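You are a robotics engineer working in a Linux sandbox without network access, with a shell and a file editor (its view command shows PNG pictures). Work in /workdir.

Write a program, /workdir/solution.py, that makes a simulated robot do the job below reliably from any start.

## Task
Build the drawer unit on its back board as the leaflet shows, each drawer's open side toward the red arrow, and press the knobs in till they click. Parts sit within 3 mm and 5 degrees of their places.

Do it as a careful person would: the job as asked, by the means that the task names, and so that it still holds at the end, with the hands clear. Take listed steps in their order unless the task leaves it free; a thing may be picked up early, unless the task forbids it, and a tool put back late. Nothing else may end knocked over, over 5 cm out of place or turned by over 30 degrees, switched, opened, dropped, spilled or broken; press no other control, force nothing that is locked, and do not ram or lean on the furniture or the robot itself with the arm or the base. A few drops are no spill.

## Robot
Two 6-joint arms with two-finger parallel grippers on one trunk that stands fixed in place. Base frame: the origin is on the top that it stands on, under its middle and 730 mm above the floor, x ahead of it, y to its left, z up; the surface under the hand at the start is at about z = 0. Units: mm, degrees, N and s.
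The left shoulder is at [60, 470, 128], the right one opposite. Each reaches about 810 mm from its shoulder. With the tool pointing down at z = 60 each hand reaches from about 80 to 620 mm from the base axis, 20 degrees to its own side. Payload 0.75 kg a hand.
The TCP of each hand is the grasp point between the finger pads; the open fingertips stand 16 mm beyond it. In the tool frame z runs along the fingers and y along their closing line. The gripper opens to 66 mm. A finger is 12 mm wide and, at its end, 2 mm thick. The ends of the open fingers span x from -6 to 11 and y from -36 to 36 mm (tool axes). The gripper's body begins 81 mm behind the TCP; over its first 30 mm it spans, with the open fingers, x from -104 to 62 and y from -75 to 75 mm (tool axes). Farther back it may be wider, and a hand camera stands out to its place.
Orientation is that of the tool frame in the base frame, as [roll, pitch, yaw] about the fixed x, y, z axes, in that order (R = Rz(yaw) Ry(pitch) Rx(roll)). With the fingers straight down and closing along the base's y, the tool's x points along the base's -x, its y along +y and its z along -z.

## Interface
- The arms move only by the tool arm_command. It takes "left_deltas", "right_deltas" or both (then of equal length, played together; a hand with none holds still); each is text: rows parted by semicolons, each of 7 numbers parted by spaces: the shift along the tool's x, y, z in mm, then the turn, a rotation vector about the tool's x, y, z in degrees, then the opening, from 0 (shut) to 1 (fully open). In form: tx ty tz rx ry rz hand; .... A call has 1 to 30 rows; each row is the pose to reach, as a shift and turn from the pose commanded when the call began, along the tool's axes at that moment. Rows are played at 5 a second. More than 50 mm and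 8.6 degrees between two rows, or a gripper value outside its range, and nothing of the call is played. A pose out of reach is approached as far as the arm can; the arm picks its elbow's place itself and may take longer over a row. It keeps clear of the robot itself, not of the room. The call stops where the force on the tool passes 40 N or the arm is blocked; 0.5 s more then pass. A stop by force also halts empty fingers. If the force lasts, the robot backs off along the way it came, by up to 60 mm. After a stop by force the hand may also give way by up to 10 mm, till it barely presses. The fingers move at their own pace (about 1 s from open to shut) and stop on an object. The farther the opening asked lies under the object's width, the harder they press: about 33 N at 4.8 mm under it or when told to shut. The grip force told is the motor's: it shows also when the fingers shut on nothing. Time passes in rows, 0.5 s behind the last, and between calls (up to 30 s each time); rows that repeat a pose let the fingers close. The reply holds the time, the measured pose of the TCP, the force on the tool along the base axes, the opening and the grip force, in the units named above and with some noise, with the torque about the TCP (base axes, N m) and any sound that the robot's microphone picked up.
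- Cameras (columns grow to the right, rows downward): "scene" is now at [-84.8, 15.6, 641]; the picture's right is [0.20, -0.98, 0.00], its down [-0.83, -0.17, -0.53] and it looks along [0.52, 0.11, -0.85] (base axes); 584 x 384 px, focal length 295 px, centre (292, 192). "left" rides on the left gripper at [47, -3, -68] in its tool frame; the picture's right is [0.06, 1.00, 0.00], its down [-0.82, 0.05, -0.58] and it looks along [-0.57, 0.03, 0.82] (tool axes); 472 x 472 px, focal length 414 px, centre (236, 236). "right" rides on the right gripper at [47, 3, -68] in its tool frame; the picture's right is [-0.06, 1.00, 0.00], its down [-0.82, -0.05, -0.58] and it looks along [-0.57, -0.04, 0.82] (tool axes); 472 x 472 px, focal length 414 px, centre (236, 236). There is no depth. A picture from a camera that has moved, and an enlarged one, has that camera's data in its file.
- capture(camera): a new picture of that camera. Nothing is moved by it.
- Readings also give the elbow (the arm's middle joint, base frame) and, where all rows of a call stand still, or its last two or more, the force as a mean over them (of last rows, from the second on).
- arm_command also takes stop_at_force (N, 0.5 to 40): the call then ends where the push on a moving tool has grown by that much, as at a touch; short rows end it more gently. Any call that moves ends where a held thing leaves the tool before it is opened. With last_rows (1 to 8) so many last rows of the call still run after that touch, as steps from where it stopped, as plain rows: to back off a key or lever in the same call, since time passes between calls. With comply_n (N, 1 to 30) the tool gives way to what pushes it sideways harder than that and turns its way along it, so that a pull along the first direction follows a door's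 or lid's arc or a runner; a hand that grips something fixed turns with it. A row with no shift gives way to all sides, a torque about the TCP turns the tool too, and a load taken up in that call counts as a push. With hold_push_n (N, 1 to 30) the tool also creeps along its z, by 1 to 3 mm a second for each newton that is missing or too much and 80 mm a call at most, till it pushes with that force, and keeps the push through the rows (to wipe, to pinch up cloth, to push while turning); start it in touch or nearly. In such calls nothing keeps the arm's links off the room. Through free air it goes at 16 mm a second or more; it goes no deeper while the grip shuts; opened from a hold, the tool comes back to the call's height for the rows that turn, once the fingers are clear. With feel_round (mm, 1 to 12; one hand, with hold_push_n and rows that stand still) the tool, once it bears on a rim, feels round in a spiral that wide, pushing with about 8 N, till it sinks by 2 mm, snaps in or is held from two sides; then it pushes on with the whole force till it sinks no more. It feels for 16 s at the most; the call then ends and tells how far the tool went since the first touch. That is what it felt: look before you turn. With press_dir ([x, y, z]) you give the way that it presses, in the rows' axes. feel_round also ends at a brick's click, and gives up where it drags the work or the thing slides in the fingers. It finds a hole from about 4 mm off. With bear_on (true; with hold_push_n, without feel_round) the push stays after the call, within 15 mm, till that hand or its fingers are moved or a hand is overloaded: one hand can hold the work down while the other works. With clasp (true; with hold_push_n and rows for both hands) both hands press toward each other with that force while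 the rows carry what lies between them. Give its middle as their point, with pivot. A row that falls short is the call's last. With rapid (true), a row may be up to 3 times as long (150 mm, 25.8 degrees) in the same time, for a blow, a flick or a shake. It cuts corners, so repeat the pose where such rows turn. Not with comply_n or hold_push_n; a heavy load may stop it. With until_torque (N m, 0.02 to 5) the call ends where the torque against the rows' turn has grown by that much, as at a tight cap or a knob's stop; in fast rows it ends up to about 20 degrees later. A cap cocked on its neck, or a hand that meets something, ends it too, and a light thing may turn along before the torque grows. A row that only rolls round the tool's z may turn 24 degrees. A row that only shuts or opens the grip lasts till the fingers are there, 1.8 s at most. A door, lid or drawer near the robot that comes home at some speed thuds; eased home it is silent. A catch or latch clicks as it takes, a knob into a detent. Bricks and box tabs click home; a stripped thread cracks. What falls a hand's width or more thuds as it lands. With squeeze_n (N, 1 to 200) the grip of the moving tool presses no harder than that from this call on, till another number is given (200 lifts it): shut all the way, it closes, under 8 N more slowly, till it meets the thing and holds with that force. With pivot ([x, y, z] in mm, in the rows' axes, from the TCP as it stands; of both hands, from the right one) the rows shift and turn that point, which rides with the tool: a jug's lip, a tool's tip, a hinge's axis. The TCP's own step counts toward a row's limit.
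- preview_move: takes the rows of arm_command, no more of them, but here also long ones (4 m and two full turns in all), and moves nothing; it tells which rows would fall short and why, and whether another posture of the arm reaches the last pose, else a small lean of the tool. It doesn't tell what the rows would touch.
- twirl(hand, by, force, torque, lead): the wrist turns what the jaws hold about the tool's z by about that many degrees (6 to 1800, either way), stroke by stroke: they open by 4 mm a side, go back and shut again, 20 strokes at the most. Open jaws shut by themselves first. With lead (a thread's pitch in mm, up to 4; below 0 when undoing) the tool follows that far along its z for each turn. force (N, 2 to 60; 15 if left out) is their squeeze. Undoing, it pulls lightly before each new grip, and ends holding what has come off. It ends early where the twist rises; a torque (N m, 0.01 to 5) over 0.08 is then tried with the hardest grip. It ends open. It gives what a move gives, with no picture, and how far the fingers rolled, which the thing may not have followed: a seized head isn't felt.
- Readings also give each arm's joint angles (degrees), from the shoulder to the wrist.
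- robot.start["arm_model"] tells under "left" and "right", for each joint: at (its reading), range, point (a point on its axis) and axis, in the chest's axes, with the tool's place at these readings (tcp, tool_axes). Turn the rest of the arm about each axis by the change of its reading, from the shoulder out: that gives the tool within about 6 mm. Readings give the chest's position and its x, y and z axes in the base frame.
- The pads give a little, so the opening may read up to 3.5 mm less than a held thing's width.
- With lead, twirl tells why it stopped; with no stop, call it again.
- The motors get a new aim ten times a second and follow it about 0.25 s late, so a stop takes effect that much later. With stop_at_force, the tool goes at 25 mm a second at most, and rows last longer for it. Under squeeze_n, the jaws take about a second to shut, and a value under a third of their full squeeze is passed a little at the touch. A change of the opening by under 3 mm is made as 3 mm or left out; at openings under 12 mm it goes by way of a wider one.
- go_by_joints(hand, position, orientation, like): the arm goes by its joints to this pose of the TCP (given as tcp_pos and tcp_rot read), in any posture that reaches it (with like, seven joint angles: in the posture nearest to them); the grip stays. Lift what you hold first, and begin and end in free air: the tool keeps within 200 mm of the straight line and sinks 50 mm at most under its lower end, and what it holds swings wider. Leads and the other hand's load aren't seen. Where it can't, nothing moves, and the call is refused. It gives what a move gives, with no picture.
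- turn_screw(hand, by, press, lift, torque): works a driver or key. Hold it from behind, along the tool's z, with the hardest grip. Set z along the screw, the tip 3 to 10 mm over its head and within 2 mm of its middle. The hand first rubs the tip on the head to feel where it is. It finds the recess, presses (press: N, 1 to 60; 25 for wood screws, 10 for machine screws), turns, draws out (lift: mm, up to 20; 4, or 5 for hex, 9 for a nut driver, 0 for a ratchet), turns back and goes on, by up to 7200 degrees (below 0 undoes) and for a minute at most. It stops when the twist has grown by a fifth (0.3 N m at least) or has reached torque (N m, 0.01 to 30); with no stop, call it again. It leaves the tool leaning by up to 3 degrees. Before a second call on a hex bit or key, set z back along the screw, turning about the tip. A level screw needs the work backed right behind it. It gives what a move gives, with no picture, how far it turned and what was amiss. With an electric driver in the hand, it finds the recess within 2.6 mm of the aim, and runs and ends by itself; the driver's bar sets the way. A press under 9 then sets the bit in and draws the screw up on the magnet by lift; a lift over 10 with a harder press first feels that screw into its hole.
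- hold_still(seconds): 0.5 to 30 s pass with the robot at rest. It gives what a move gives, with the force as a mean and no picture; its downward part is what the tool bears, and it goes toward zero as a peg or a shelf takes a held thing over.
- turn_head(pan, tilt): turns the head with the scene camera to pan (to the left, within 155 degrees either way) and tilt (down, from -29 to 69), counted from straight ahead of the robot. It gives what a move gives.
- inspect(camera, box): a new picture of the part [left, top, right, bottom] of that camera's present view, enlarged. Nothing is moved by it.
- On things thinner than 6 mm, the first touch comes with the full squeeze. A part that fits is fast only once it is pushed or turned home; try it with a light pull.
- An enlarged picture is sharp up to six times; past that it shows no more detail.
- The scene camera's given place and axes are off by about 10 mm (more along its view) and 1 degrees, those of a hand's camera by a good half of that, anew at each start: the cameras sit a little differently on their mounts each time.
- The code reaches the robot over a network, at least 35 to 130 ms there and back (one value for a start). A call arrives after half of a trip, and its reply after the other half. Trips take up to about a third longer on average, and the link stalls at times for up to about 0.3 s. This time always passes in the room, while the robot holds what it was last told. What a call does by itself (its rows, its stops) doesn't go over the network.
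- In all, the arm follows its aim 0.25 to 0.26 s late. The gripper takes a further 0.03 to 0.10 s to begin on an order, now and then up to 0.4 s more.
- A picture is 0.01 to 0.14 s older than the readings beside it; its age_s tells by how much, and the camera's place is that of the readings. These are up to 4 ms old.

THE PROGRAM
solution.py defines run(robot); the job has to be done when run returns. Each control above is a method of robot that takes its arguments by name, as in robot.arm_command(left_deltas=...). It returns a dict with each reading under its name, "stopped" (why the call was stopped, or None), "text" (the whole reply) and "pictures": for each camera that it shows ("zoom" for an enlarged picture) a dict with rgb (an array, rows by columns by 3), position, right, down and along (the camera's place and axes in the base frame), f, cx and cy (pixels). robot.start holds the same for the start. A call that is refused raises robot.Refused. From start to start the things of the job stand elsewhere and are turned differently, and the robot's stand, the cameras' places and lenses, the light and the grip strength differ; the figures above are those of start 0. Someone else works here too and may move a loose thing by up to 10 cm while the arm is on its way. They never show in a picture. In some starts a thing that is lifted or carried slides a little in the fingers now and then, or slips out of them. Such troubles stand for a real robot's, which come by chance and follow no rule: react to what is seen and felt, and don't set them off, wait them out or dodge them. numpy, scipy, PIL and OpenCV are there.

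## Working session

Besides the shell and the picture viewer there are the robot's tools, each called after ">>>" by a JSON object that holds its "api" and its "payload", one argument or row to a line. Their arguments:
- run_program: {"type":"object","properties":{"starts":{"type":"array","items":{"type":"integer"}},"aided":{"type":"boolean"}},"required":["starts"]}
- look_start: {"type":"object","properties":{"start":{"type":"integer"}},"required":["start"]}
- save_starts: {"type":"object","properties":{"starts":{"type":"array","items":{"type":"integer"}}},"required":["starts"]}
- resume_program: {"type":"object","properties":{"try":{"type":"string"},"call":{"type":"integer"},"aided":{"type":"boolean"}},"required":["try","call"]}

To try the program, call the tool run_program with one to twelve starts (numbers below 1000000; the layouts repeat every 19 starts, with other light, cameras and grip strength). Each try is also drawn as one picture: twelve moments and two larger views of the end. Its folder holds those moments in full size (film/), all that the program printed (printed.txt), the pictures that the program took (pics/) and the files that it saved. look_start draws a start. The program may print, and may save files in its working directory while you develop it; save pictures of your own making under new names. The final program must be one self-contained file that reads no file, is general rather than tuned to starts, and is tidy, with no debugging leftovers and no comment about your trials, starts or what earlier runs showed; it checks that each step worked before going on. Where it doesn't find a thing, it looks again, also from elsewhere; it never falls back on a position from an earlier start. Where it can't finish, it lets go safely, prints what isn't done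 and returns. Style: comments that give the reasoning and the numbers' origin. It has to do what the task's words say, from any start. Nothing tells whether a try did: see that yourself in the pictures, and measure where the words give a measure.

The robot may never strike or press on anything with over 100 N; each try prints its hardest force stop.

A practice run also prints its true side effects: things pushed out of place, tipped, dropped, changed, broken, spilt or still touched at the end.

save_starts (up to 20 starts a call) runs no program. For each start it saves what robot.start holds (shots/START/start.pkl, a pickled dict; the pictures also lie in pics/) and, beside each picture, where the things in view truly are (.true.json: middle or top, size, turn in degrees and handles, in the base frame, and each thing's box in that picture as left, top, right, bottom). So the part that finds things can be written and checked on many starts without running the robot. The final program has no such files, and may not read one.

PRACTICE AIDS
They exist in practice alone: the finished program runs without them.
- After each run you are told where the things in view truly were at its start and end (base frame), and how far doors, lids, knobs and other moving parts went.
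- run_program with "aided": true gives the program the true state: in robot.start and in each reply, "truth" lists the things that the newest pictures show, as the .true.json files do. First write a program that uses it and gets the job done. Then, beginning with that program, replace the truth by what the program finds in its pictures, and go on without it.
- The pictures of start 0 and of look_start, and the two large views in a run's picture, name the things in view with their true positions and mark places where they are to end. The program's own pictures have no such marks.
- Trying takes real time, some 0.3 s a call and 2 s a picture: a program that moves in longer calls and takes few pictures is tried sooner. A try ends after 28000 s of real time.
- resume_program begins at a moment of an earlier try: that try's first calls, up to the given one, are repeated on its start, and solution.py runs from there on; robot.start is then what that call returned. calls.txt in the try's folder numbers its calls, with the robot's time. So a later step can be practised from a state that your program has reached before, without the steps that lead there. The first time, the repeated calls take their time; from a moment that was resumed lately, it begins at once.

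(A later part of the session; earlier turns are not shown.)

>>> {"api": "run_program", "payload": {
  "starts": [116,119,121,123,130,118,124,128,132,114,126,131]
}}

```text
start 116: the program ran to its end; ended at 1375 s after 732 calls; force stops 0; side effects: none; picture: runs/034_start116/film.png
truly, at the start (base frame, mm): grooved back board middle [252.0, 99.0, 9.0], turned -87.0 degrees; short divider middle [207.0, 335.0, 46.0], turned -90.0 degrees; short divider middle [248.0, 335.0, 46.0], turned -90.0 degrees; long divider middle [289.0, 335.0, 46.0], turned -90.0 degrees; cross board middle [330.0, 335.0, 50.0], turned -90.0 degrees; cross board middle [371.0, 335.0, 50.0], turned -90.0 degrees; side board middle [412.0, 335.0, 50.0], turned -90.0 degrees; side board middle [453.0, 335.0, 50.0], turned -90.0 degrees; pale drawer middle [121.0, -76.0, 44.0], turned 32.0 degrees; dark drawer middle [212.0, -161.0, 44.0], turned -76.0 degrees; pale drawer middle [335.0, -203.0, 44.0], turned -83.0 degrees; dark drawer middle [318.0, -110.0, 44.0], turned -90.0 degrees; pale drawer middle [420.0, 6.0, 44.0], turned -89.0 degrees; dark drawer middle [420.0, -93.0, 44.0], turned -115.0 degrees; brass knob middle [210.0, -265.0, 23.0], turned 90.0 degrees; brass knob middle [207.0, -336.0, 9.0], turned -4.0 degrees
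truly, at the end (base frame, mm): grooved back board middle [252.0, 100.0, 9.0], turned -87.0 degrees; short divider middle [238.0, 130.0, 56.0], turned 3.0 degrees; short divider middle [242.0, 66.0, 56.0], turned 3.0 degrees; long divider middle [240.0, 98.0, 56.0], turned -87.0 degrees; cross board middle [297.0, 102.0, 52.0], turned 93.0 degrees; cross board middle [182.0, 95.0, 52.0], turned -87.0 degrees; side board middle [233.0, 198.0, 52.0], turned -177.0 degrees; side board middle [245.0, 0.0, 52.0], turned 3.0 degrees; pale drawer middle [216.0, 33.0, 62.0], turned -86.0 degrees; dark drawer middle [270.0, 36.0, 62.0], turned -87.0 degrees; pale drawer middle [208.0, 162.0, 62.0], turned -87.0 degrees; dark drawer middle [263.0, 164.0, 62.0], turned -87.0 degrees; pale drawer middle [267.0, 99.0, 62.0], turned -87.0 degrees; dark drawer middle [212.0, 97.0, 62.0], turned -87.0 degrees; brass knob middle [258.0, 164.0, 112.0], turned -26.0 degrees; brass knob middle [207.0, 97.0, 112.0], turned -116.0 degrees
The drawer unit is built.

start 119: the program ran to its end; ended at 1117 s after 564 calls; force stops 0; side effects: none; picture: runs/034_start119/film.png
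truly, at the start (base frame, mm): grooved back board middle [207.0, 114.0, 9.0], turned -1.0 degrees; short divider middle [207.0, 385.0, 46.0], turned -90.0 degrees; short divider middle [248.0, 385.0, 46.0], turned -90.0 degrees; long divider middle [289.0, 385.0, 46.0], turned -90.0 degrees; cross board middle [330.0, 385.0, 50.0], turned -90.0 degrees; cross board middle [371.0, 385.0, 50.0], turned -90.0 degrees; side board middle [412.0, 385.0, 50.0], turned -90.0 degrees; side board middle [453.0, 385.0, 50.0], turned -90.0 degrees; pale drawer middle [229.0, -49.0, 44.0], turned -85.0 degrees; dark drawer middle [125.0, -79.0, 44.0], turned -62.0 degrees; pale drawer middle [291.0, -165.0, 44.0], turned -106.0 degrees; dark drawer middle [380.0, 28.0, 44.0], turned -75.0 degrees; pale drawer middle [480.0, -43.0, 44.0], turned -119.0 degrees; dark drawer middle [361.0, -62.0, 44.0], turned 4.0 degrees; brass knob middle [210.0, -215.0, 23.0], turned 90.0 degrees; brass knob middle [273.0, -297.0, 9.0], turned 46.0 degrees
truly, at the end (base frame, mm): grooved back board middle [240.0, 150.0, 9.0], turned -24.0 degrees; short divider middle [205.0, 153.0, 56.0], turned 66.0 degrees; short divider middle [264.0, 127.0, 56.0], turned 66.0 degrees; long divider middle [234.0, 140.0, 56.0], turned -24.0 degrees; cross board middle [257.0, 192.0, 52.0], turned 156.0 degrees; cross board middle [211.0, 87.0, 52.0], turned -24.0 degrees; side board middle [144.0, 180.0, 52.0], turned -114.0 degrees; side board middle [325.0, 99.0, 52.0], turned 66.0 degrees; pale drawer middle [245.0, 165.0, 62.0], turned -24.0 degrees; dark drawer middle [223.0, 114.0, 62.0], turned -24.0 degrees; pale drawer middle [245.0, -3.0, 25.0], turned 87.0 degrees; dark drawer middle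 [187.0, 190.0, 62.0], turned -24.0 degrees; pale drawer middle [283.0, 88.0, 62.0], turned -24.0 degrees; dark drawer middle [305.0, 137.0, 62.0], turned -24.0 degrees; brass knob middle [210.0, -215.0, 23.0], turned 90.0 degrees; brass knob middle [273.0, -297.0, 9.0], turned 46.0 degrees
Trouble, with 10 of 19 parts in: the right arm stopped: stopped in row 7 (right hand): the held thing left the tool; the commanded pose is now the measured one.
Trouble, with 11 of 19 parts in: the right arm stopped: stopped in row 1 (right hand): the held thing left the tool; the commanded pose is now the measured one.
Trouble, with 11 of 19 parts in: the right arm stopped: stopped in row 1 (right hand): the held thing left the tool; the commanded pose is now the measured one.
Trouble, with 12 of 19 parts in: no drawer is within reach.
Trouble, with 12 of 19 parts in: no drawer is within reach.
Trouble, with 12 of 19 parts in: no drawer is within reach.
Trouble, with 12 of 19 parts in: no drawer is within reach.
Trouble, with 12 of 19 parts in: no drawer is within reach.
Trouble, with 12 of 19 parts in: no drawer is within reach.
Trouble, with 12 of 19 parts in: no drawer is within reach.
Trouble, with 12 of 19 parts in: no drawer is within reach.
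Trouble, with 12 of 19 parts in: no drawer is within reach.
Trouble, with 12 of 19 parts in: no drawer is within reach.
Not finished, since no drawer is within reach.
Not put in: 1 x drawer, 6 x knob.

start 121: the program ran to its end; ended at 2430 s after 1027 calls; force stops 1, the hardest at 42 N; side effects: cab drawer6 is still touched; picture: runs/034_start121/film.png
truly, at the start (base frame, mm): grooved back board middle [318.0, 129.0, 9.0], turned -93.0 degrees; short divider middle [207.0, 385.0, 46.0], turned -90.0 degrees; short divider middle [248.0, 385.0, 46.0], turned -90.0 degrees; long divider middle [289.0, 385.0, 46.0], turned -90.0 degrees; cross board middle [330.0, 385.0, 50.0], turned -90.0 degrees; cross board middle [371.0, 385.0, 50.0], turned -90.0 degrees; side board middle [412.0, 385.0, 50.0], turned -90.0 degrees; side board middle [453.0, 385.0, 50.0], turned -90.0 degrees; pale drawer middle [168.0, 64.0, 44.0], turned -94.0 degrees; dark drawer middle [176.0, -92.0, 44.0], turned -109.0 degrees; pale drawer middle [335.0, -156.0, 44.0], turned 59.0 degrees; dark drawer middle [269.0, -58.0, 44.0], turned -113.0 degrees; pale drawer middle [375.0, -53.0, 44.0], turned -105.0 degrees; dark drawer middle [469.0, -147.0, 44.0], turned -92.0 degrees; brass knob middle [210.0, -215.0, 23.0], turned 90.0 degrees; brass knob middle [215.0, -290.0, 9.0], turned -114.0 degrees
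truly, at the end (base frame, mm): grooved back board middle [315.0, 128.0, 9.0], turned -92.0 degrees; short divider middle [301.0, 96.0, 56.0], turned -2.0 degrees; long divider middle [302.0, 128.0, 56.0], turned -92.0 degrees; cross board middle [359.0, 125.0, 52.0], turned 88.0 degrees; cross board middle [245.0, 130.0, 52.0], turned -92.0 degrees; side board middle [306.0, 228.0, 52.0], turned 178.0 degrees; side board middle [298.0, 29.0, 52.0], turned -2.0 degrees; pale drawer middle [280.0, 135.0, 118.0], turned -93.0 degrees; dark drawer middle [327.0, 62.0, 62.0], turned -92.0 degrees; pale drawer middle [277.0, 194.0, 62.0], turned -92.0 degrees; dark drawer middle [332.0, 192.0, 62.0], turned -93.0 degrees; pale drawer middle [272.0, 64.0, 62.0], turned -92.0 degrees; dark drawer middle [300.0, 467.0, 251.0], turned -91.0 degrees; brass knob middle [210.0, -215.0, 23.0], turned 90.0 degrees; brass knob middle [215.0, -290.0, 9.0], turned -114.0 degrees; brass knob middle [257.0, -261.0, 9.0], turned 73.0 degrees
Trouble, with 8 of 19 parts in: the left arm stopped: stopped in row 12 (left hand): the held thing left the tool; the commanded pose is now the measured one.
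Trouble, with 8 of 19 parts in: the drawer isn't in its place.
Trouble, with 8 of 19 parts in: the left hand can't reach a pose.
Trouble, with 8 of 19 parts in: the left hand can't reach a pose.
Trouble, with 8 of 19 parts in: something is in the way where the drawer was to be set down.
Trouble, with 8 of 19 parts in: the right arm stopped: stopped in row 8 (right hand): the held thing left the tool; the commanded pose is now the measured one.
Trouble, with 11 of 19 parts in: the unit or the held part isn't where it should be.
Trouble, with 11 of 19 parts in: the drawer can't be brought to its place.
Trouble, with 11 of 19 parts in: the unit or the held part isn't where it should be.
Trouble, with 11 of 19 parts in: the left hand can't reach a pose.
Trouble, with 11 of 19 parts in: the left hand can't reach a pose.
Trouble, with 11 of 19 parts in: the unit or the held part isn't where it should be.
Trouble, with 11 of 19 parts in: the unit or the held part isn't where it should be.
Trouble, with 11 of 19 parts in: the left hand can't reach a pose.
Trouble, with 11 of 19 parts in: the left arm stopped: stopped in row 5 (left hand): the force on the tool passed its limit at 42 N (the readings are from after the stop); the commanded pose is now the measured one.
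Trouble, with 11 of 19 parts in: the unit or the held part isn't where it should be.
Not finished, since the unit or the held part isn't where it should be.
Not put in: 2 x drawer, 6 x knob.

start 123: the program ran to its end; ended at 1423 s after 763 calls; force stops 0; side effects: none; picture: runs/034_start123/film.png
truly, at the start (base frame, mm): grooved back board middle [273.0, 118.0, 9.0], turned -174.0 degrees; short divider middle [207.0, 385.0, 46.0], turned -90.0 degrees; short divider middle [248.0, 385.0, 46.0], turned -90.0 degrees; long divider middle [289.0, 385.0, 46.0], turned -90.0 degrees; cross board middle [330.0, 385.0, 50.0], turned -90.0 degrees; cross board middle [371.0, 385.0, 50.0], turned -90.0 degrees; side board middle [412.0, 385.0, 50.0], turned -90.0 degrees; side board middle [453.0, 385.0, 50.0], turned -90.0 degrees; pale drawer middle [239.0, -60.0, 44.0], turned -90.0 degrees; dark drawer middle [169.0, -149.0, 44.0], turned -71.0 degrees; pale drawer middle [264.0, -168.0, 44.0], turned -95.0 degrees; dark drawer middle [317.0, -82.0, 44.0], turned -65.0 degrees; pale drawer middle [401.0, -60.0, 44.0], turned 97.0 degrees; dark drawer middle [418.0, -151.0, 44.0], turned -92.0 degrees; brass knob middle [210.0, -215.0, 23.0], turned 90.0 degrees; brass knob middle [230.0, -298.0, 9.0], turned 16.0 degrees
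truly, at the end (base frame, mm): grooved back board middle [274.0, 116.0, 9.0], turned -174.0 degrees; short divider middle [304.0, 131.0, 56.0], turned -83.0 degrees; short divider middle [240.0, 124.0, 56.0], turned -83.0 degrees; long divider middle [272.0, 128.0, 56.0], turned -173.0 degrees; cross board middle [279.0, 71.0, 52.0], turned 6.0 degrees; cross board middle [266.0, 185.0, 52.0], turned -173.0 degrees; side board middle [371.0, 139.0, 52.0], turned 97.0 degrees; side board middle [174.0, 117.0, 52.0], turned -84.0 degrees; pale drawer middle [275.0, 101.0, 62.0], turned -174.0 degrees; dark drawer middle [211.0, 93.0, 62.0], turned -173.0 degrees; pale drawer middle [205.0, 148.0, 62.0], turned -174.0 degrees; dark drawer middle [338.0, 108.0, 62.0], turned -174.0 degrees; pale drawer middle [332.0, 163.0, 62.0], turned -173.0 degrees; dark drawer middle [268.0, 155.0, 62.0], turned -173.0 degrees; brass knob middle [210.0, 98.0, 112.0], turned 6.0 degrees; brass knob middle [204.0, 153.0, 112.0], turned -51.0 degrees
The drawer unit is built.

start 130: the program ran to its end; ended at 1394 s after 707 calls; force stops 0; side effects: none; picture: runs/034_start130/film.png
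truly, at the start (base frame, mm): grooved back board middle [311.0, 40.0, 9.0], turned -87.0 degrees; short divider middle [207.0, 285.0, 46.0], turned -90.0 degrees; short divider middle [248.0, 285.0, 46.0], turned -90.0 degrees; long divider middle [289.0, 285.0, 46.0], turned -90.0 degrees; cross board middle [330.0, 285.0, 50.0], turned -90.0 degrees; cross board middle [371.0, 285.0, 50.0], turned -90.0 degrees; side board middle [412.0, 285.0, 50.0], turned -90.0 degrees; side board middle [453.0, 285.0, 50.0], turned -90.0 degrees; pale drawer middle [136.0, -147.0, 44.0], turned -117.0 degrees; dark drawer middle [240.0, -246.0, 44.0], turned -89.0 degrees; pale drawer middle [321.0, -264.0, 44.0], turned -79.0 degrees; dark drawer middle [327.0, -134.0, 44.0], turned -65.0 degrees; pale drawer middle [446.0, -140.0, 44.0], turned -90.0 degrees; dark drawer middle [521.0, -228.0, 44.0], turned 180.0 degrees; brass knob middle [210.0, -315.0, 23.0], turned 90.0 degrees; brass knob middle [169.0, -365.0, 9.0], turned 123.0 degrees
truly, at the end (base frame, mm): grooved back board middle [280.0, 59.0, 9.0], turned -94.0 degrees; short divider middle [266.0, 27.0, 56.0], turned 177.0 degrees; short divider middle [270.0, 91.0, 56.0], turned -3.0 degrees; long divider middle [268.0, 60.0, 56.0], turned -94.0 degrees; cross board middle [325.0, 56.0, 52.0], turned 86.0 degrees; cross board middle [211.0, 63.0, 52.0], turned -94.0 degrees; side board middle [261.0, -39.0, 52.0], turned -4.0 degrees; side board middle [274.0, 159.0, 52.0], turned 177.0 degrees; pale drawer middle [236.0, -3.0, 62.0], turned -93.0 degrees; dark drawer middle [240.0, 60.0, 62.0], turned -93.0 degrees; pale drawer middle [245.0, 126.0, 62.0], turned -93.0 degrees; dark drawer middle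 [291.0, -6.0, 62.0], turned -94.0 degrees; pale drawer middle [295.0, 57.0, 62.0], turned -94.0 degrees; dark drawer middle [298.0, 122.0, 62.0], turned -94.0 degrees; brass knob middle [293.0, 122.0, 112.0], turned -34.0 degrees; brass knob middle [231.0, -3.0, 112.0], turned -43.0 degrees
The drawer unit is built.

start 118: the program ran to its end; ended at 1729 s after 806 calls; force stops 0; side effects: none; picture: runs/034_start118/film.png
truly, at the start (base frame, mm): grooved back board middle [295.0, 89.0, 9.0], turned -173.0 degrees; short divider middle [207.0, 335.0, 46.0], turned -90.0 degrees; short divider middle [248.0, 335.0, 46.0], turned -90.0 degrees; long divider middle [289.0, 335.0, 46.0], turned -90.0 degrees; cross board middle [330.0, 335.0, 50.0], turned -90.0 degrees; cross board middle [371.0, 335.0, 50.0], turned -90.0 degrees; side board middle [412.0, 335.0, 50.0], turned -90.0 degrees; side board middle [453.0, 335.0, 50.0], turned -90.0 degrees; pale drawer middle [121.0, -80.0, 44.0], turned -117.0 degrees; dark drawer middle [175.0, -204.0, 44.0], turned -93.0 degrees; pale drawer middle [322.0, -219.0, 44.0], turned -85.0 degrees; dark drawer middle [298.0, -89.0, 44.0], turned -64.0 degrees; pale drawer middle [406.0, -75.0, 44.0], turned -94.0 degrees; dark drawer middle [407.0, -178.0, 44.0], turned -97.0 degrees; brass knob middle [210.0, -265.0, 23.0], turned 90.0 degrees; brass knob middle [152.0, -302.0, 9.0], turned 153.0 degrees
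truly, at the end (base frame, mm): grooved back board middle [292.0, 97.0, 9.0], turned -173.0 degrees; long divider middle [290.0, 110.0, 56.0], turned -173.0 degrees; cross board middle [298.0, 53.0, 52.0], turned 7.0 degrees; cross board middle [283.0, 166.0, 52.0], turned -173.0 degrees; side board middle [192.0, 97.0, 52.0], turned -82.0 degrees; side board middle [388.0, 123.0, 52.0], turned 98.0 degrees; pale drawer middle [223.0, 129.0, 62.0], turned -172.0 degrees; dark drawer middle [230.0, 74.0, 62.0], turned -173.0 degrees; pale drawer middle [350.0, 144.0, 62.0], turned -173.0 degrees; dark drawer middle [358.0, 91.0, 62.0], turned -173.0 degrees; pale drawer middle [293.0, 83.0, 62.0], turned -172.0 degrees; dark drawer middle [287.0, 136.0, 62.0], turned -173.0 degrees; brass knob middle [357.0, 96.0, 112.0], turned -144.0 degrees; brass knob middle [93.0, -354.0, 9.0], turned -65.0 degrees; brass knob middle [230.0, 79.0, 112.0], turned -98.0 degrees; brass knob middle [354.0, -308.0, 9.0], turned 172.0 degrees
Trouble, with 16 of 19 parts in: a knob isn't where it was.
Trouble, with 16 of 19 parts in: the right arm stopped: a row was out of reach.
Trouble, with 16 of 19 parts in: the right arm stopped: a row was out of reach.
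Trouble, with 16 of 19 parts in: the right arm stopped: a row was out of reach.
Trouble, with 16 of 19 parts in: the right arm stopped: a row was out of reach.
Trouble, with 16 of 19 parts in: the right arm stopped: a row was out of reach.
Trouble, with 16 of 19 parts in: the right arm stopped: a row was out of reach.
Trouble, with 16 of 19 parts in: the right arm stopped: a row was out of reach.
Trouble, with 16 of 19 parts in: the right arm stopped: a row was out of reach.
Trouble, with 16 of 19 parts in: the right arm stopped: a row was out of reach.
Not finished, since the right arm stopped: a row was out of reach.
Not put in: 3 x knob.

start 124: the program ran to its end; ended at 1469 s after 738 calls; force stops 0; side effects: none; picture: runs/034_start124/film.png
truly, at the start (base frame, mm): grooved back board middle [222.0, 91.0, 9.0], turned -12.0 degrees; short divider middle [207.0, 335.0, 46.0], turned -90.0 degrees; short divider middle [248.0, 335.0, 46.0], turned -90.0 degrees; long divider middle [289.0, 335.0, 46.0], turned -90.0 degrees; cross board middle [330.0, 335.0, 50.0], turned -90.0 degrees; cross board middle [371.0, 335.0, 50.0], turned -90.0 degrees; side board middle [412.0, 335.0, 50.0], turned -90.0 degrees; side board middle [453.0, 335.0, 50.0], turned -90.0 degrees; pale drawer middle [160.0, -81.0, 44.0], turned -83.0 degrees; dark drawer middle [139.0, -199.0, 44.0], turned -103.0 degrees; pale drawer middle [226.0, -191.0, 44.0], turned -59.0 degrees; dark drawer middle [291.0, -96.0, 44.0], turned -120.0 degrees; pale drawer middle [395.0, -81.0, 44.0], turned -81.0 degrees; dark drawer middle [415.0, -179.0, 44.0], turned -99.0 degrees; brass knob middle [210.0, -265.0, 23.0], turned 90.0 degrees; brass knob middle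 [219.0, -306.0, 9.0], turned 46.0 degrees
truly, at the end (base frame, mm): grooved back board middle [259.0, 84.0, 9.0], turned -27.0 degrees; short divider middle [224.0, 88.0, 56.0], turned 63.0 degrees; short divider middle [282.0, 59.0, 56.0], turned 63.0 degrees; long divider middle [253.0, 73.0, 56.0], turned -27.0 degrees; cross board middle [279.0, 124.0, 52.0], turned 153.0 degrees; cross board middle [227.0, 22.0, 52.0], turned -27.0 degrees; side board middle [165.0, 118.0, 52.0], turned -117.0 degrees; side board middle [341.0, 28.0, 52.0], turned 63.0 degrees; pale drawer middle [298.0, 19.0, 62.0], turned -27.0 degrees; dark drawer middle [241.0, 48.0, 62.0], turned -27.0 degrees; pale drawer middle [184.0, 78.0, 62.0], turned -27.0 degrees; dark drawer middle [323.0, 68.0, 62.0], turned -27.0 degrees; pale drawer middle [265.0, 97.0, 62.0], turned -27.0 degrees; dark drawer middle [208.0, 126.0, 62.0], turned -27.0 degrees; brass knob middle [263.0, 93.0, 112.0], turned -90.0 degrees; brass knob middle [296.0, 15.0, 112.0], turned -58.0 degrees
Trouble, with 6 of 19 parts in: the unit or the held part isn't where it should be.
The drawer unit is built.

start 128: the program ran to its end; ended at 1541 s after 780 calls; force stops 0; side effects: none; picture: runs/034_start128/film.png
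truly, at the start (base frame, mm): grooved back board middle [186.0, 55.0, 9.0], turned 3.0 degrees; short divider middle [207.0, 335.0, 46.0], turned -90.0 degrees; short divider middle [248.0, 335.0, 46.0], turned -90.0 degrees; long divider middle [289.0, 335.0, 46.0], turned -90.0 degrees; cross board middle [330.0, 335.0, 50.0], turned -90.0 degrees; cross board middle [371.0, 335.0, 50.0], turned -90.0 degrees; side board middle [412.0, 335.0, 50.0], turned -90.0 degrees; side board middle [453.0, 335.0, 50.0], turned -90.0 degrees; pale drawer middle [215.0, -117.0, 44.0], turned -87.0 degrees; dark drawer middle [211.0, -207.0, 44.0], turned -84.0 degrees; pale drawer middle [307.0, -183.0, 44.0], turned -91.0 degrees; dark drawer middle [293.0, -100.0, 44.0], turned -73.0 degrees; pale drawer middle [383.0, -40.0, 44.0], turned -117.0 degrees; dark drawer middle [375.0, -175.0, 44.0], turned -89.0 degrees; brass knob middle [173.0, -281.0, 9.0], turned -132.0 degrees; brass knob middle [168.0, -322.0, 9.0], turned -7.0 degrees
truly, at the end (base frame, mm): grooved back board middle [274.0, 95.0, 9.0], turned 4.0 degrees; short divider middle [243.0, 80.0, 56.0], turned -86.0 degrees; short divider middle [307.0, 85.0, 56.0], turned -86.0 degrees; long divider middle [275.0, 82.0, 56.0], turned 4.0 degrees; cross board middle [271.0, 140.0, 52.0], turned -176.0 degrees; cross board middle [280.0, 26.0, 52.0], turned 4.0 degrees; side board middle [176.0, 75.0, 52.0], turned -86.0 degrees; side board middle [374.0, 89.0, 52.0], turned 94.0 degrees; pale drawer middle [273.0, 109.0, 62.0], turned 4.0 degrees; dark drawer middle [276.0, 55.0, 62.0], turned 4.0 degrees; pale drawer middle [212.0, 51.0, 62.0], turned 4.0 degrees; dark drawer middle [337.0, 114.0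, 62.0], turned 5.0 degrees; pale drawer middle [341.0, 60.0, 62.0], turned 4.0 degrees; dark drawer middle [209.0, 105.0, 62.0], turned 4.0 degrees; brass knob middle [341.0, 55.0, 112.0], turned -91.0 degrees; brass knob middle [277.0, 50.0, 112.0], turned -62.0 degrees
Trouble, with 0 of 19 parts in: a unit isn't where it was.
The drawer unit is built.

start 132: the program ran to its end; ended at 1733 s after 821 calls; force stops 0; side effects: none; picture: runs/034_start132/film.png
truly, at the start (base frame, mm): grooved back board middle [190.0, 159.0, 9.0], turned -168.0 degrees; short divider middle [207.0, 385.0, 46.0], turned -90.0 degrees; short divider middle [248.0, 385.0, 46.0], turned -90.0 degrees; long divider middle [289.0, 385.0, 46.0], turned -90.0 degrees; cross board middle [330.0, 385.0, 50.0], turned -90.0 degrees; cross board middle [371.0, 385.0, 50.0], turned -90.0 degrees; side board middle [412.0, 385.0, 50.0], turned -90.0 degrees; side board middle [453.0, 385.0, 50.0], turned -90.0 degrees; pale drawer middle [204.0, -25.0, 44.0], turned -94.0 degrees; dark drawer middle [203.0, -130.0, 44.0], turned -83.0 degrees; pale drawer middle [325.0, -151.0, 44.0], turned -65.0 degrees; dark drawer middle [372.0, 39.0, 44.0], turned -90.0 degrees; pale drawer middle [342.0, -56.0, 44.0], turned -78.0 degrees; dark drawer middle [450.0, -97.0, 44.0], turned -100.0 degrees; brass knob middle [173.0, -246.0, 9.0], turned -96.0 degrees; brass knob middle [250.0, -300.0, 9.0], turned 39.0 degrees
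truly, at the end (base frame, mm): grooved back board middle [226.0, 189.0, 9.0], turned 165.0 degrees; short divider middle [260.0, 194.0, 56.0], turned -105.0 degrees; short divider middle [198.0, 210.0, 56.0], turned -105.0 degrees; long divider middle [229.0, 201.0, 56.0], turned 165.0 degrees; cross board middle [214.0, 146.0, 52.0], turned -15.0 degrees; cross board middle [244.0, 257.0, 52.0], turned 165.0 degrees; side board middle [325.0, 176.0, 52.0], turned 75.0 degrees; side board middle [134.0, 227.0, 52.0], turned -105.0 degrees; pale drawer middle [222.0, 175.0, 62.0], turned 165.0 degrees; dark drawer middle [161.0, 191.0, 62.0], turned 165.0 degrees; pale drawer middle [174.0, 244.0, 62.0], turned 165.0 degrees; dark drawer middle [285.0, 159.0, 62.0], turned 165.0 degrees; pale drawer middle [298.0, 212.0, 62.0], turned 165.0 degrees; dark drawer middle [236.0, 228.0, 62.0], turned 165.0 degrees; brass knob middle [237.0, 233.0, 112.0], turned 25.0 degrees; brass knob middle [176.0, 249.0, 112.0], turned -3.0 degrees
The drawer unit is built.

start 114: the program ran to its end; ended at 1381 s after 723 calls; force stops 0; side effects: none; picture: runs/034_start114/film.png
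truly, at the start (base frame, mm): grooved back board middle [241.0, 149.0, 9.0], turned -15.0 degrees; short divider middle [207.0, 385.0, 46.0], turned -90.0 degrees; short divider middle [248.0, 385.0, 46.0], turned -90.0 degrees; long divider middle [289.0, 385.0, 46.0], turned -90.0 degrees; cross board middle [330.0, 385.0, 50.0], turned -90.0 degrees; cross board middle [371.0, 385.0, 50.0], turned -90.0 degrees; side board middle [412.0, 385.0, 50.0], turned -90.0 degrees; side board middle [453.0, 385.0, 50.0], turned -90.0 degrees; pale drawer middle [155.0, -26.0, 44.0], turned -102.0 degrees; dark drawer middle [170.0, -136.0, 44.0], turned -119.0 degrees; pale drawer middle [301.0, -169.0, 44.0], turned -86.0 degrees; dark drawer middle [274.0, -24.0, 44.0], turned -114.0 degrees; pale drawer middle [434.0, 46.0, 44.0], turned -83.0 degrees; dark drawer middle [425.0, -52.0, 44.0], turned -55.0 degrees; brass knob middle [210.0, -215.0, 23.0], turned 90.0 degrees; brass knob middle [220.0, -264.0, 9.0], turned 30.0 degrees
truly, at the end (base frame, mm): grooved back board middle [239.0, 157.0, 9.0], turned -15.0 degrees; short divider middle [204.0, 153.0, 56.0], turned 75.0 degrees; short divider middle [266.0, 137.0, 56.0], turned 75.0 degrees; long divider middle [235.0, 145.0, 56.0], turned -15.0 degrees; cross board middle [250.0, 200.0, 52.0], turned 165.0 degrees; cross board middle [220.0, 89.0, 52.0], turned -15.0 degrees; side board middle [139.0, 170.0, 52.0], turned -105.0 degrees; side board middle [331.0, 119.0, 52.0], turned 75.0 degrees; pale drawer middle [166.0, 135.0, 62.0], turned -15.0 degrees; dark drawer middle [304.0, 155.0, 62.0], turned -15.0 degrees; pale drawer middle [291.0, 102.0, 62.0], turned -15.0 degrees; dark drawer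 middle [180.0, 188.0, 62.0], turned -15.0 degrees; pale drawer middle [241.0, 171.0, 62.0], turned -14.0 degrees; dark drawer middle [227.0, 118.0, 62.0], turned -15.0 degrees; brass knob middle [303.0, 150.0, 112.0], turned 11.0 degrees; brass knob middle [226.0, 113.0, 112.0], turned -80.0 degrees
The drawer unit is built.

start 126: the program ran to its end; ended at 1570 s after 781 calls; force stops 0; side effects: none; picture: runs/034_start126/film.png
truly, at the start (base frame, mm): grooved back board middle [270.0, 236.0, 9.0], turned 149.0 degrees; short divider middle [207.0, 485.0, 46.0], turned -90.0 degrees; short divider middle [248.0, 485.0, 46.0], turned -90.0 degrees; long divider middle [289.0, 485.0, 46.0], turned -90.0 degrees; cross board middle [330.0, 485.0, 50.0], turned -90.0 degrees; cross board middle [371.0, 485.0, 50.0], turned -90.0 degrees; side board middle [412.0, 485.0, 50.0], turned -90.0 degrees; side board middle [453.0, 485.0, 50.0], turned -90.0 degrees; pale drawer middle [30.0, 166.0, 44.0], turned -55.0 degrees; dark drawer middle [151.0, -21.0, 44.0], turned -79.0 degrees; pale drawer middle [304.0, -44.0, 44.0], turned -82.0 degrees; dark drawer middle [274.0, 39.0, 44.0], turned -85.0 degrees; pale drawer middle [389.0, 32.0, 44.0], turned -93.0 degrees; dark drawer middle [399.0, -59.0, 44.0], turned -93.0 degrees; brass knob middle [210.0, -115.0, 23.0], turned 90.0 degrees; brass knob middle [198.0, -206.0, 9.0], turned 109.0 degrees
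truly, at the end (base frame, mm): grooved back board middle [267.0, 237.0, 9.0], turned 150.0 degrees; short divider middle [301.0, 231.0, 56.0], turned -120.0 degrees; short divider middle [246.0, 263.0, 56.0], turned -120.0 degrees; cross board middle [245.0, 198.0, 52.0], turned -30.0 degrees; cross board middle [303.0, 296.0, 52.0], turned 150.0 degrees; side board middle [359.0, 197.0, 52.0], turned 60.0 degrees; side board middle [188.0, 298.0, 52.0], turned -120.0 degrees; pale drawer middle [231.0, 303.0, 62.0], turned 149.0 degrees; dark drawer middle [287.0, 270.0, 62.0], turned 149.0 degrees; pale drawer middle [342.0, 237.0, 62.0], turned 150.0 degrees; dark drawer middle [315.0, 191.0, 62.0], turned 150.0 degrees; pale drawer middle [260.0, 224.0, 62.0], turned 150.0 degrees; dark drawer middle [204.0, 256.0, 62.0], turned 149.0 degrees; brass knob middle [317.0, 195.0, 112.0], turned 165.0 degrees; brass knob middle [206.0, 260.0, 112.0], turned 8.0 degrees; brass knob middle [263.0, 228.0, 112.0], turned -77.0 degrees
Trouble, with 18 of 19 parts in: a knob isn't where it was.
The drawer unit is built.

start 131: the program ran to its end; ended at 2011 s after 934 calls; force stops 0; side effects: none; picture: runs/034_start131/film.png
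truly, at the start (base frame, mm): grooved back board middle [345.0, 156.0, 9.0], turned -90.0 degrees; short divider middle [207.0, 385.0, 46.0], turned -90.0 degrees; short divider middle [248.0, 385.0, 46.0], turned -90.0 degrees; long divider middle [289.0, 385.0, 46.0], turned -90.0 degrees; cross board middle [330.0, 385.0, 50.0], turned -90.0 degrees; cross board middle [371.0, 385.0, 50.0], turned -90.0 degrees; side board middle [412.0, 385.0, 50.0], turned -90.0 degrees; side board middle [453.0, 385.0, 50.0], turned -90.0 degrees; pale drawer middle [142.0, -3.0, 44.0], turned -58.0 degrees; dark drawer middle [153.0, -123.0, 44.0], turned -68.0 degrees; pale drawer middle [284.0, -143.0, 44.0], turned -104.0 degrees; dark drawer middle [303.0, -49.0, 44.0], turned -69.0 degrees; pale drawer middle [412.0, -60.0, 44.0], turned -103.0 degrees; dark drawer middle [473.0, -143.0, 44.0], turned -91.0 degrees; brass knob middle [210.0, -215.0, 23.0], turned 90.0 degrees; brass knob middle [148.0, -289.0, 9.0], turned -173.0 degrees
truly, at the end (base frame, mm): grooved back board middle [340.0, 158.0, 9.0], turned -90.0 degrees; short divider middle [328.0, 126.0, 56.0], turned 0.0 degrees; cross board middle [270.0, 157.0, 52.0], turned -90.0 degrees; side board middle [327.0, 257.0, 52.0], turned -180.0 degrees; side board middle [328.0, 59.0, 52.0], turned 0.0 degrees; pale drawer middle [301.0, 93.0, 62.0], turned -90.0 degrees; dark drawer middle [301.0, 158.0, 62.0], turned -90.0 degrees; pale drawer middle [301.0, 221.0, 62.0], turned -90.0 degrees; dark drawer middle [354.0, 221.0, 62.0], turned -90.0 degrees; pale drawer middle [355.0, 158.0, 62.0], turned -90.0 degrees; dark drawer middle [355.0, 93.0, 62.0], turned -90.0 degrees; brass knob middle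 [107.0, 20.0, 9.0], turned -91.0 degrees; brass knob middle [150.0, -314.0, 9.0], turned 75.0 degrees; brass knob middle [302.0, -245.0, 9.0], turned -46.0 degrees; brass knob middle [360.0, -250.0, 9.0], turned -165.0 degrees; brass knob middle [177.0, -56.0, 9.0], turned -60.0 degrees
Trouble, with 13 of 19 parts in: the left arm has no free way.
Trouble, with 13 of 19 parts in: something is in the way where the knob was to be set down.
Trouble, with 14 of 19 parts in: the right arm stopped: stopped in row 3 (right hand): the held thing left the tool; the commanded pose is now the measured one.
Trouble, with 14 of 19 parts in: the left arm has no free way.
Trouble, with 14 of 19 parts in: the left arm has no free way.
Trouble, with 14 of 19 parts in: the left arm has no free way.
Trouble, with 14 of 19 parts in: the left arm has no free way.
Trouble, with 14 of 19 parts in: the left arm has no free way.
Trouble, with 14 of 19 parts in: the left arm has no free way.
Trouble, with 14 of 19 parts in: the left arm has no free way.
Trouble, with 14 of 19 parts in: the left arm has no free way.
Trouble, with 14 of 19 parts in: the left arm has no free way.
Not finished, since the left arm has no free way.
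Not put in: 5 x knob.
```

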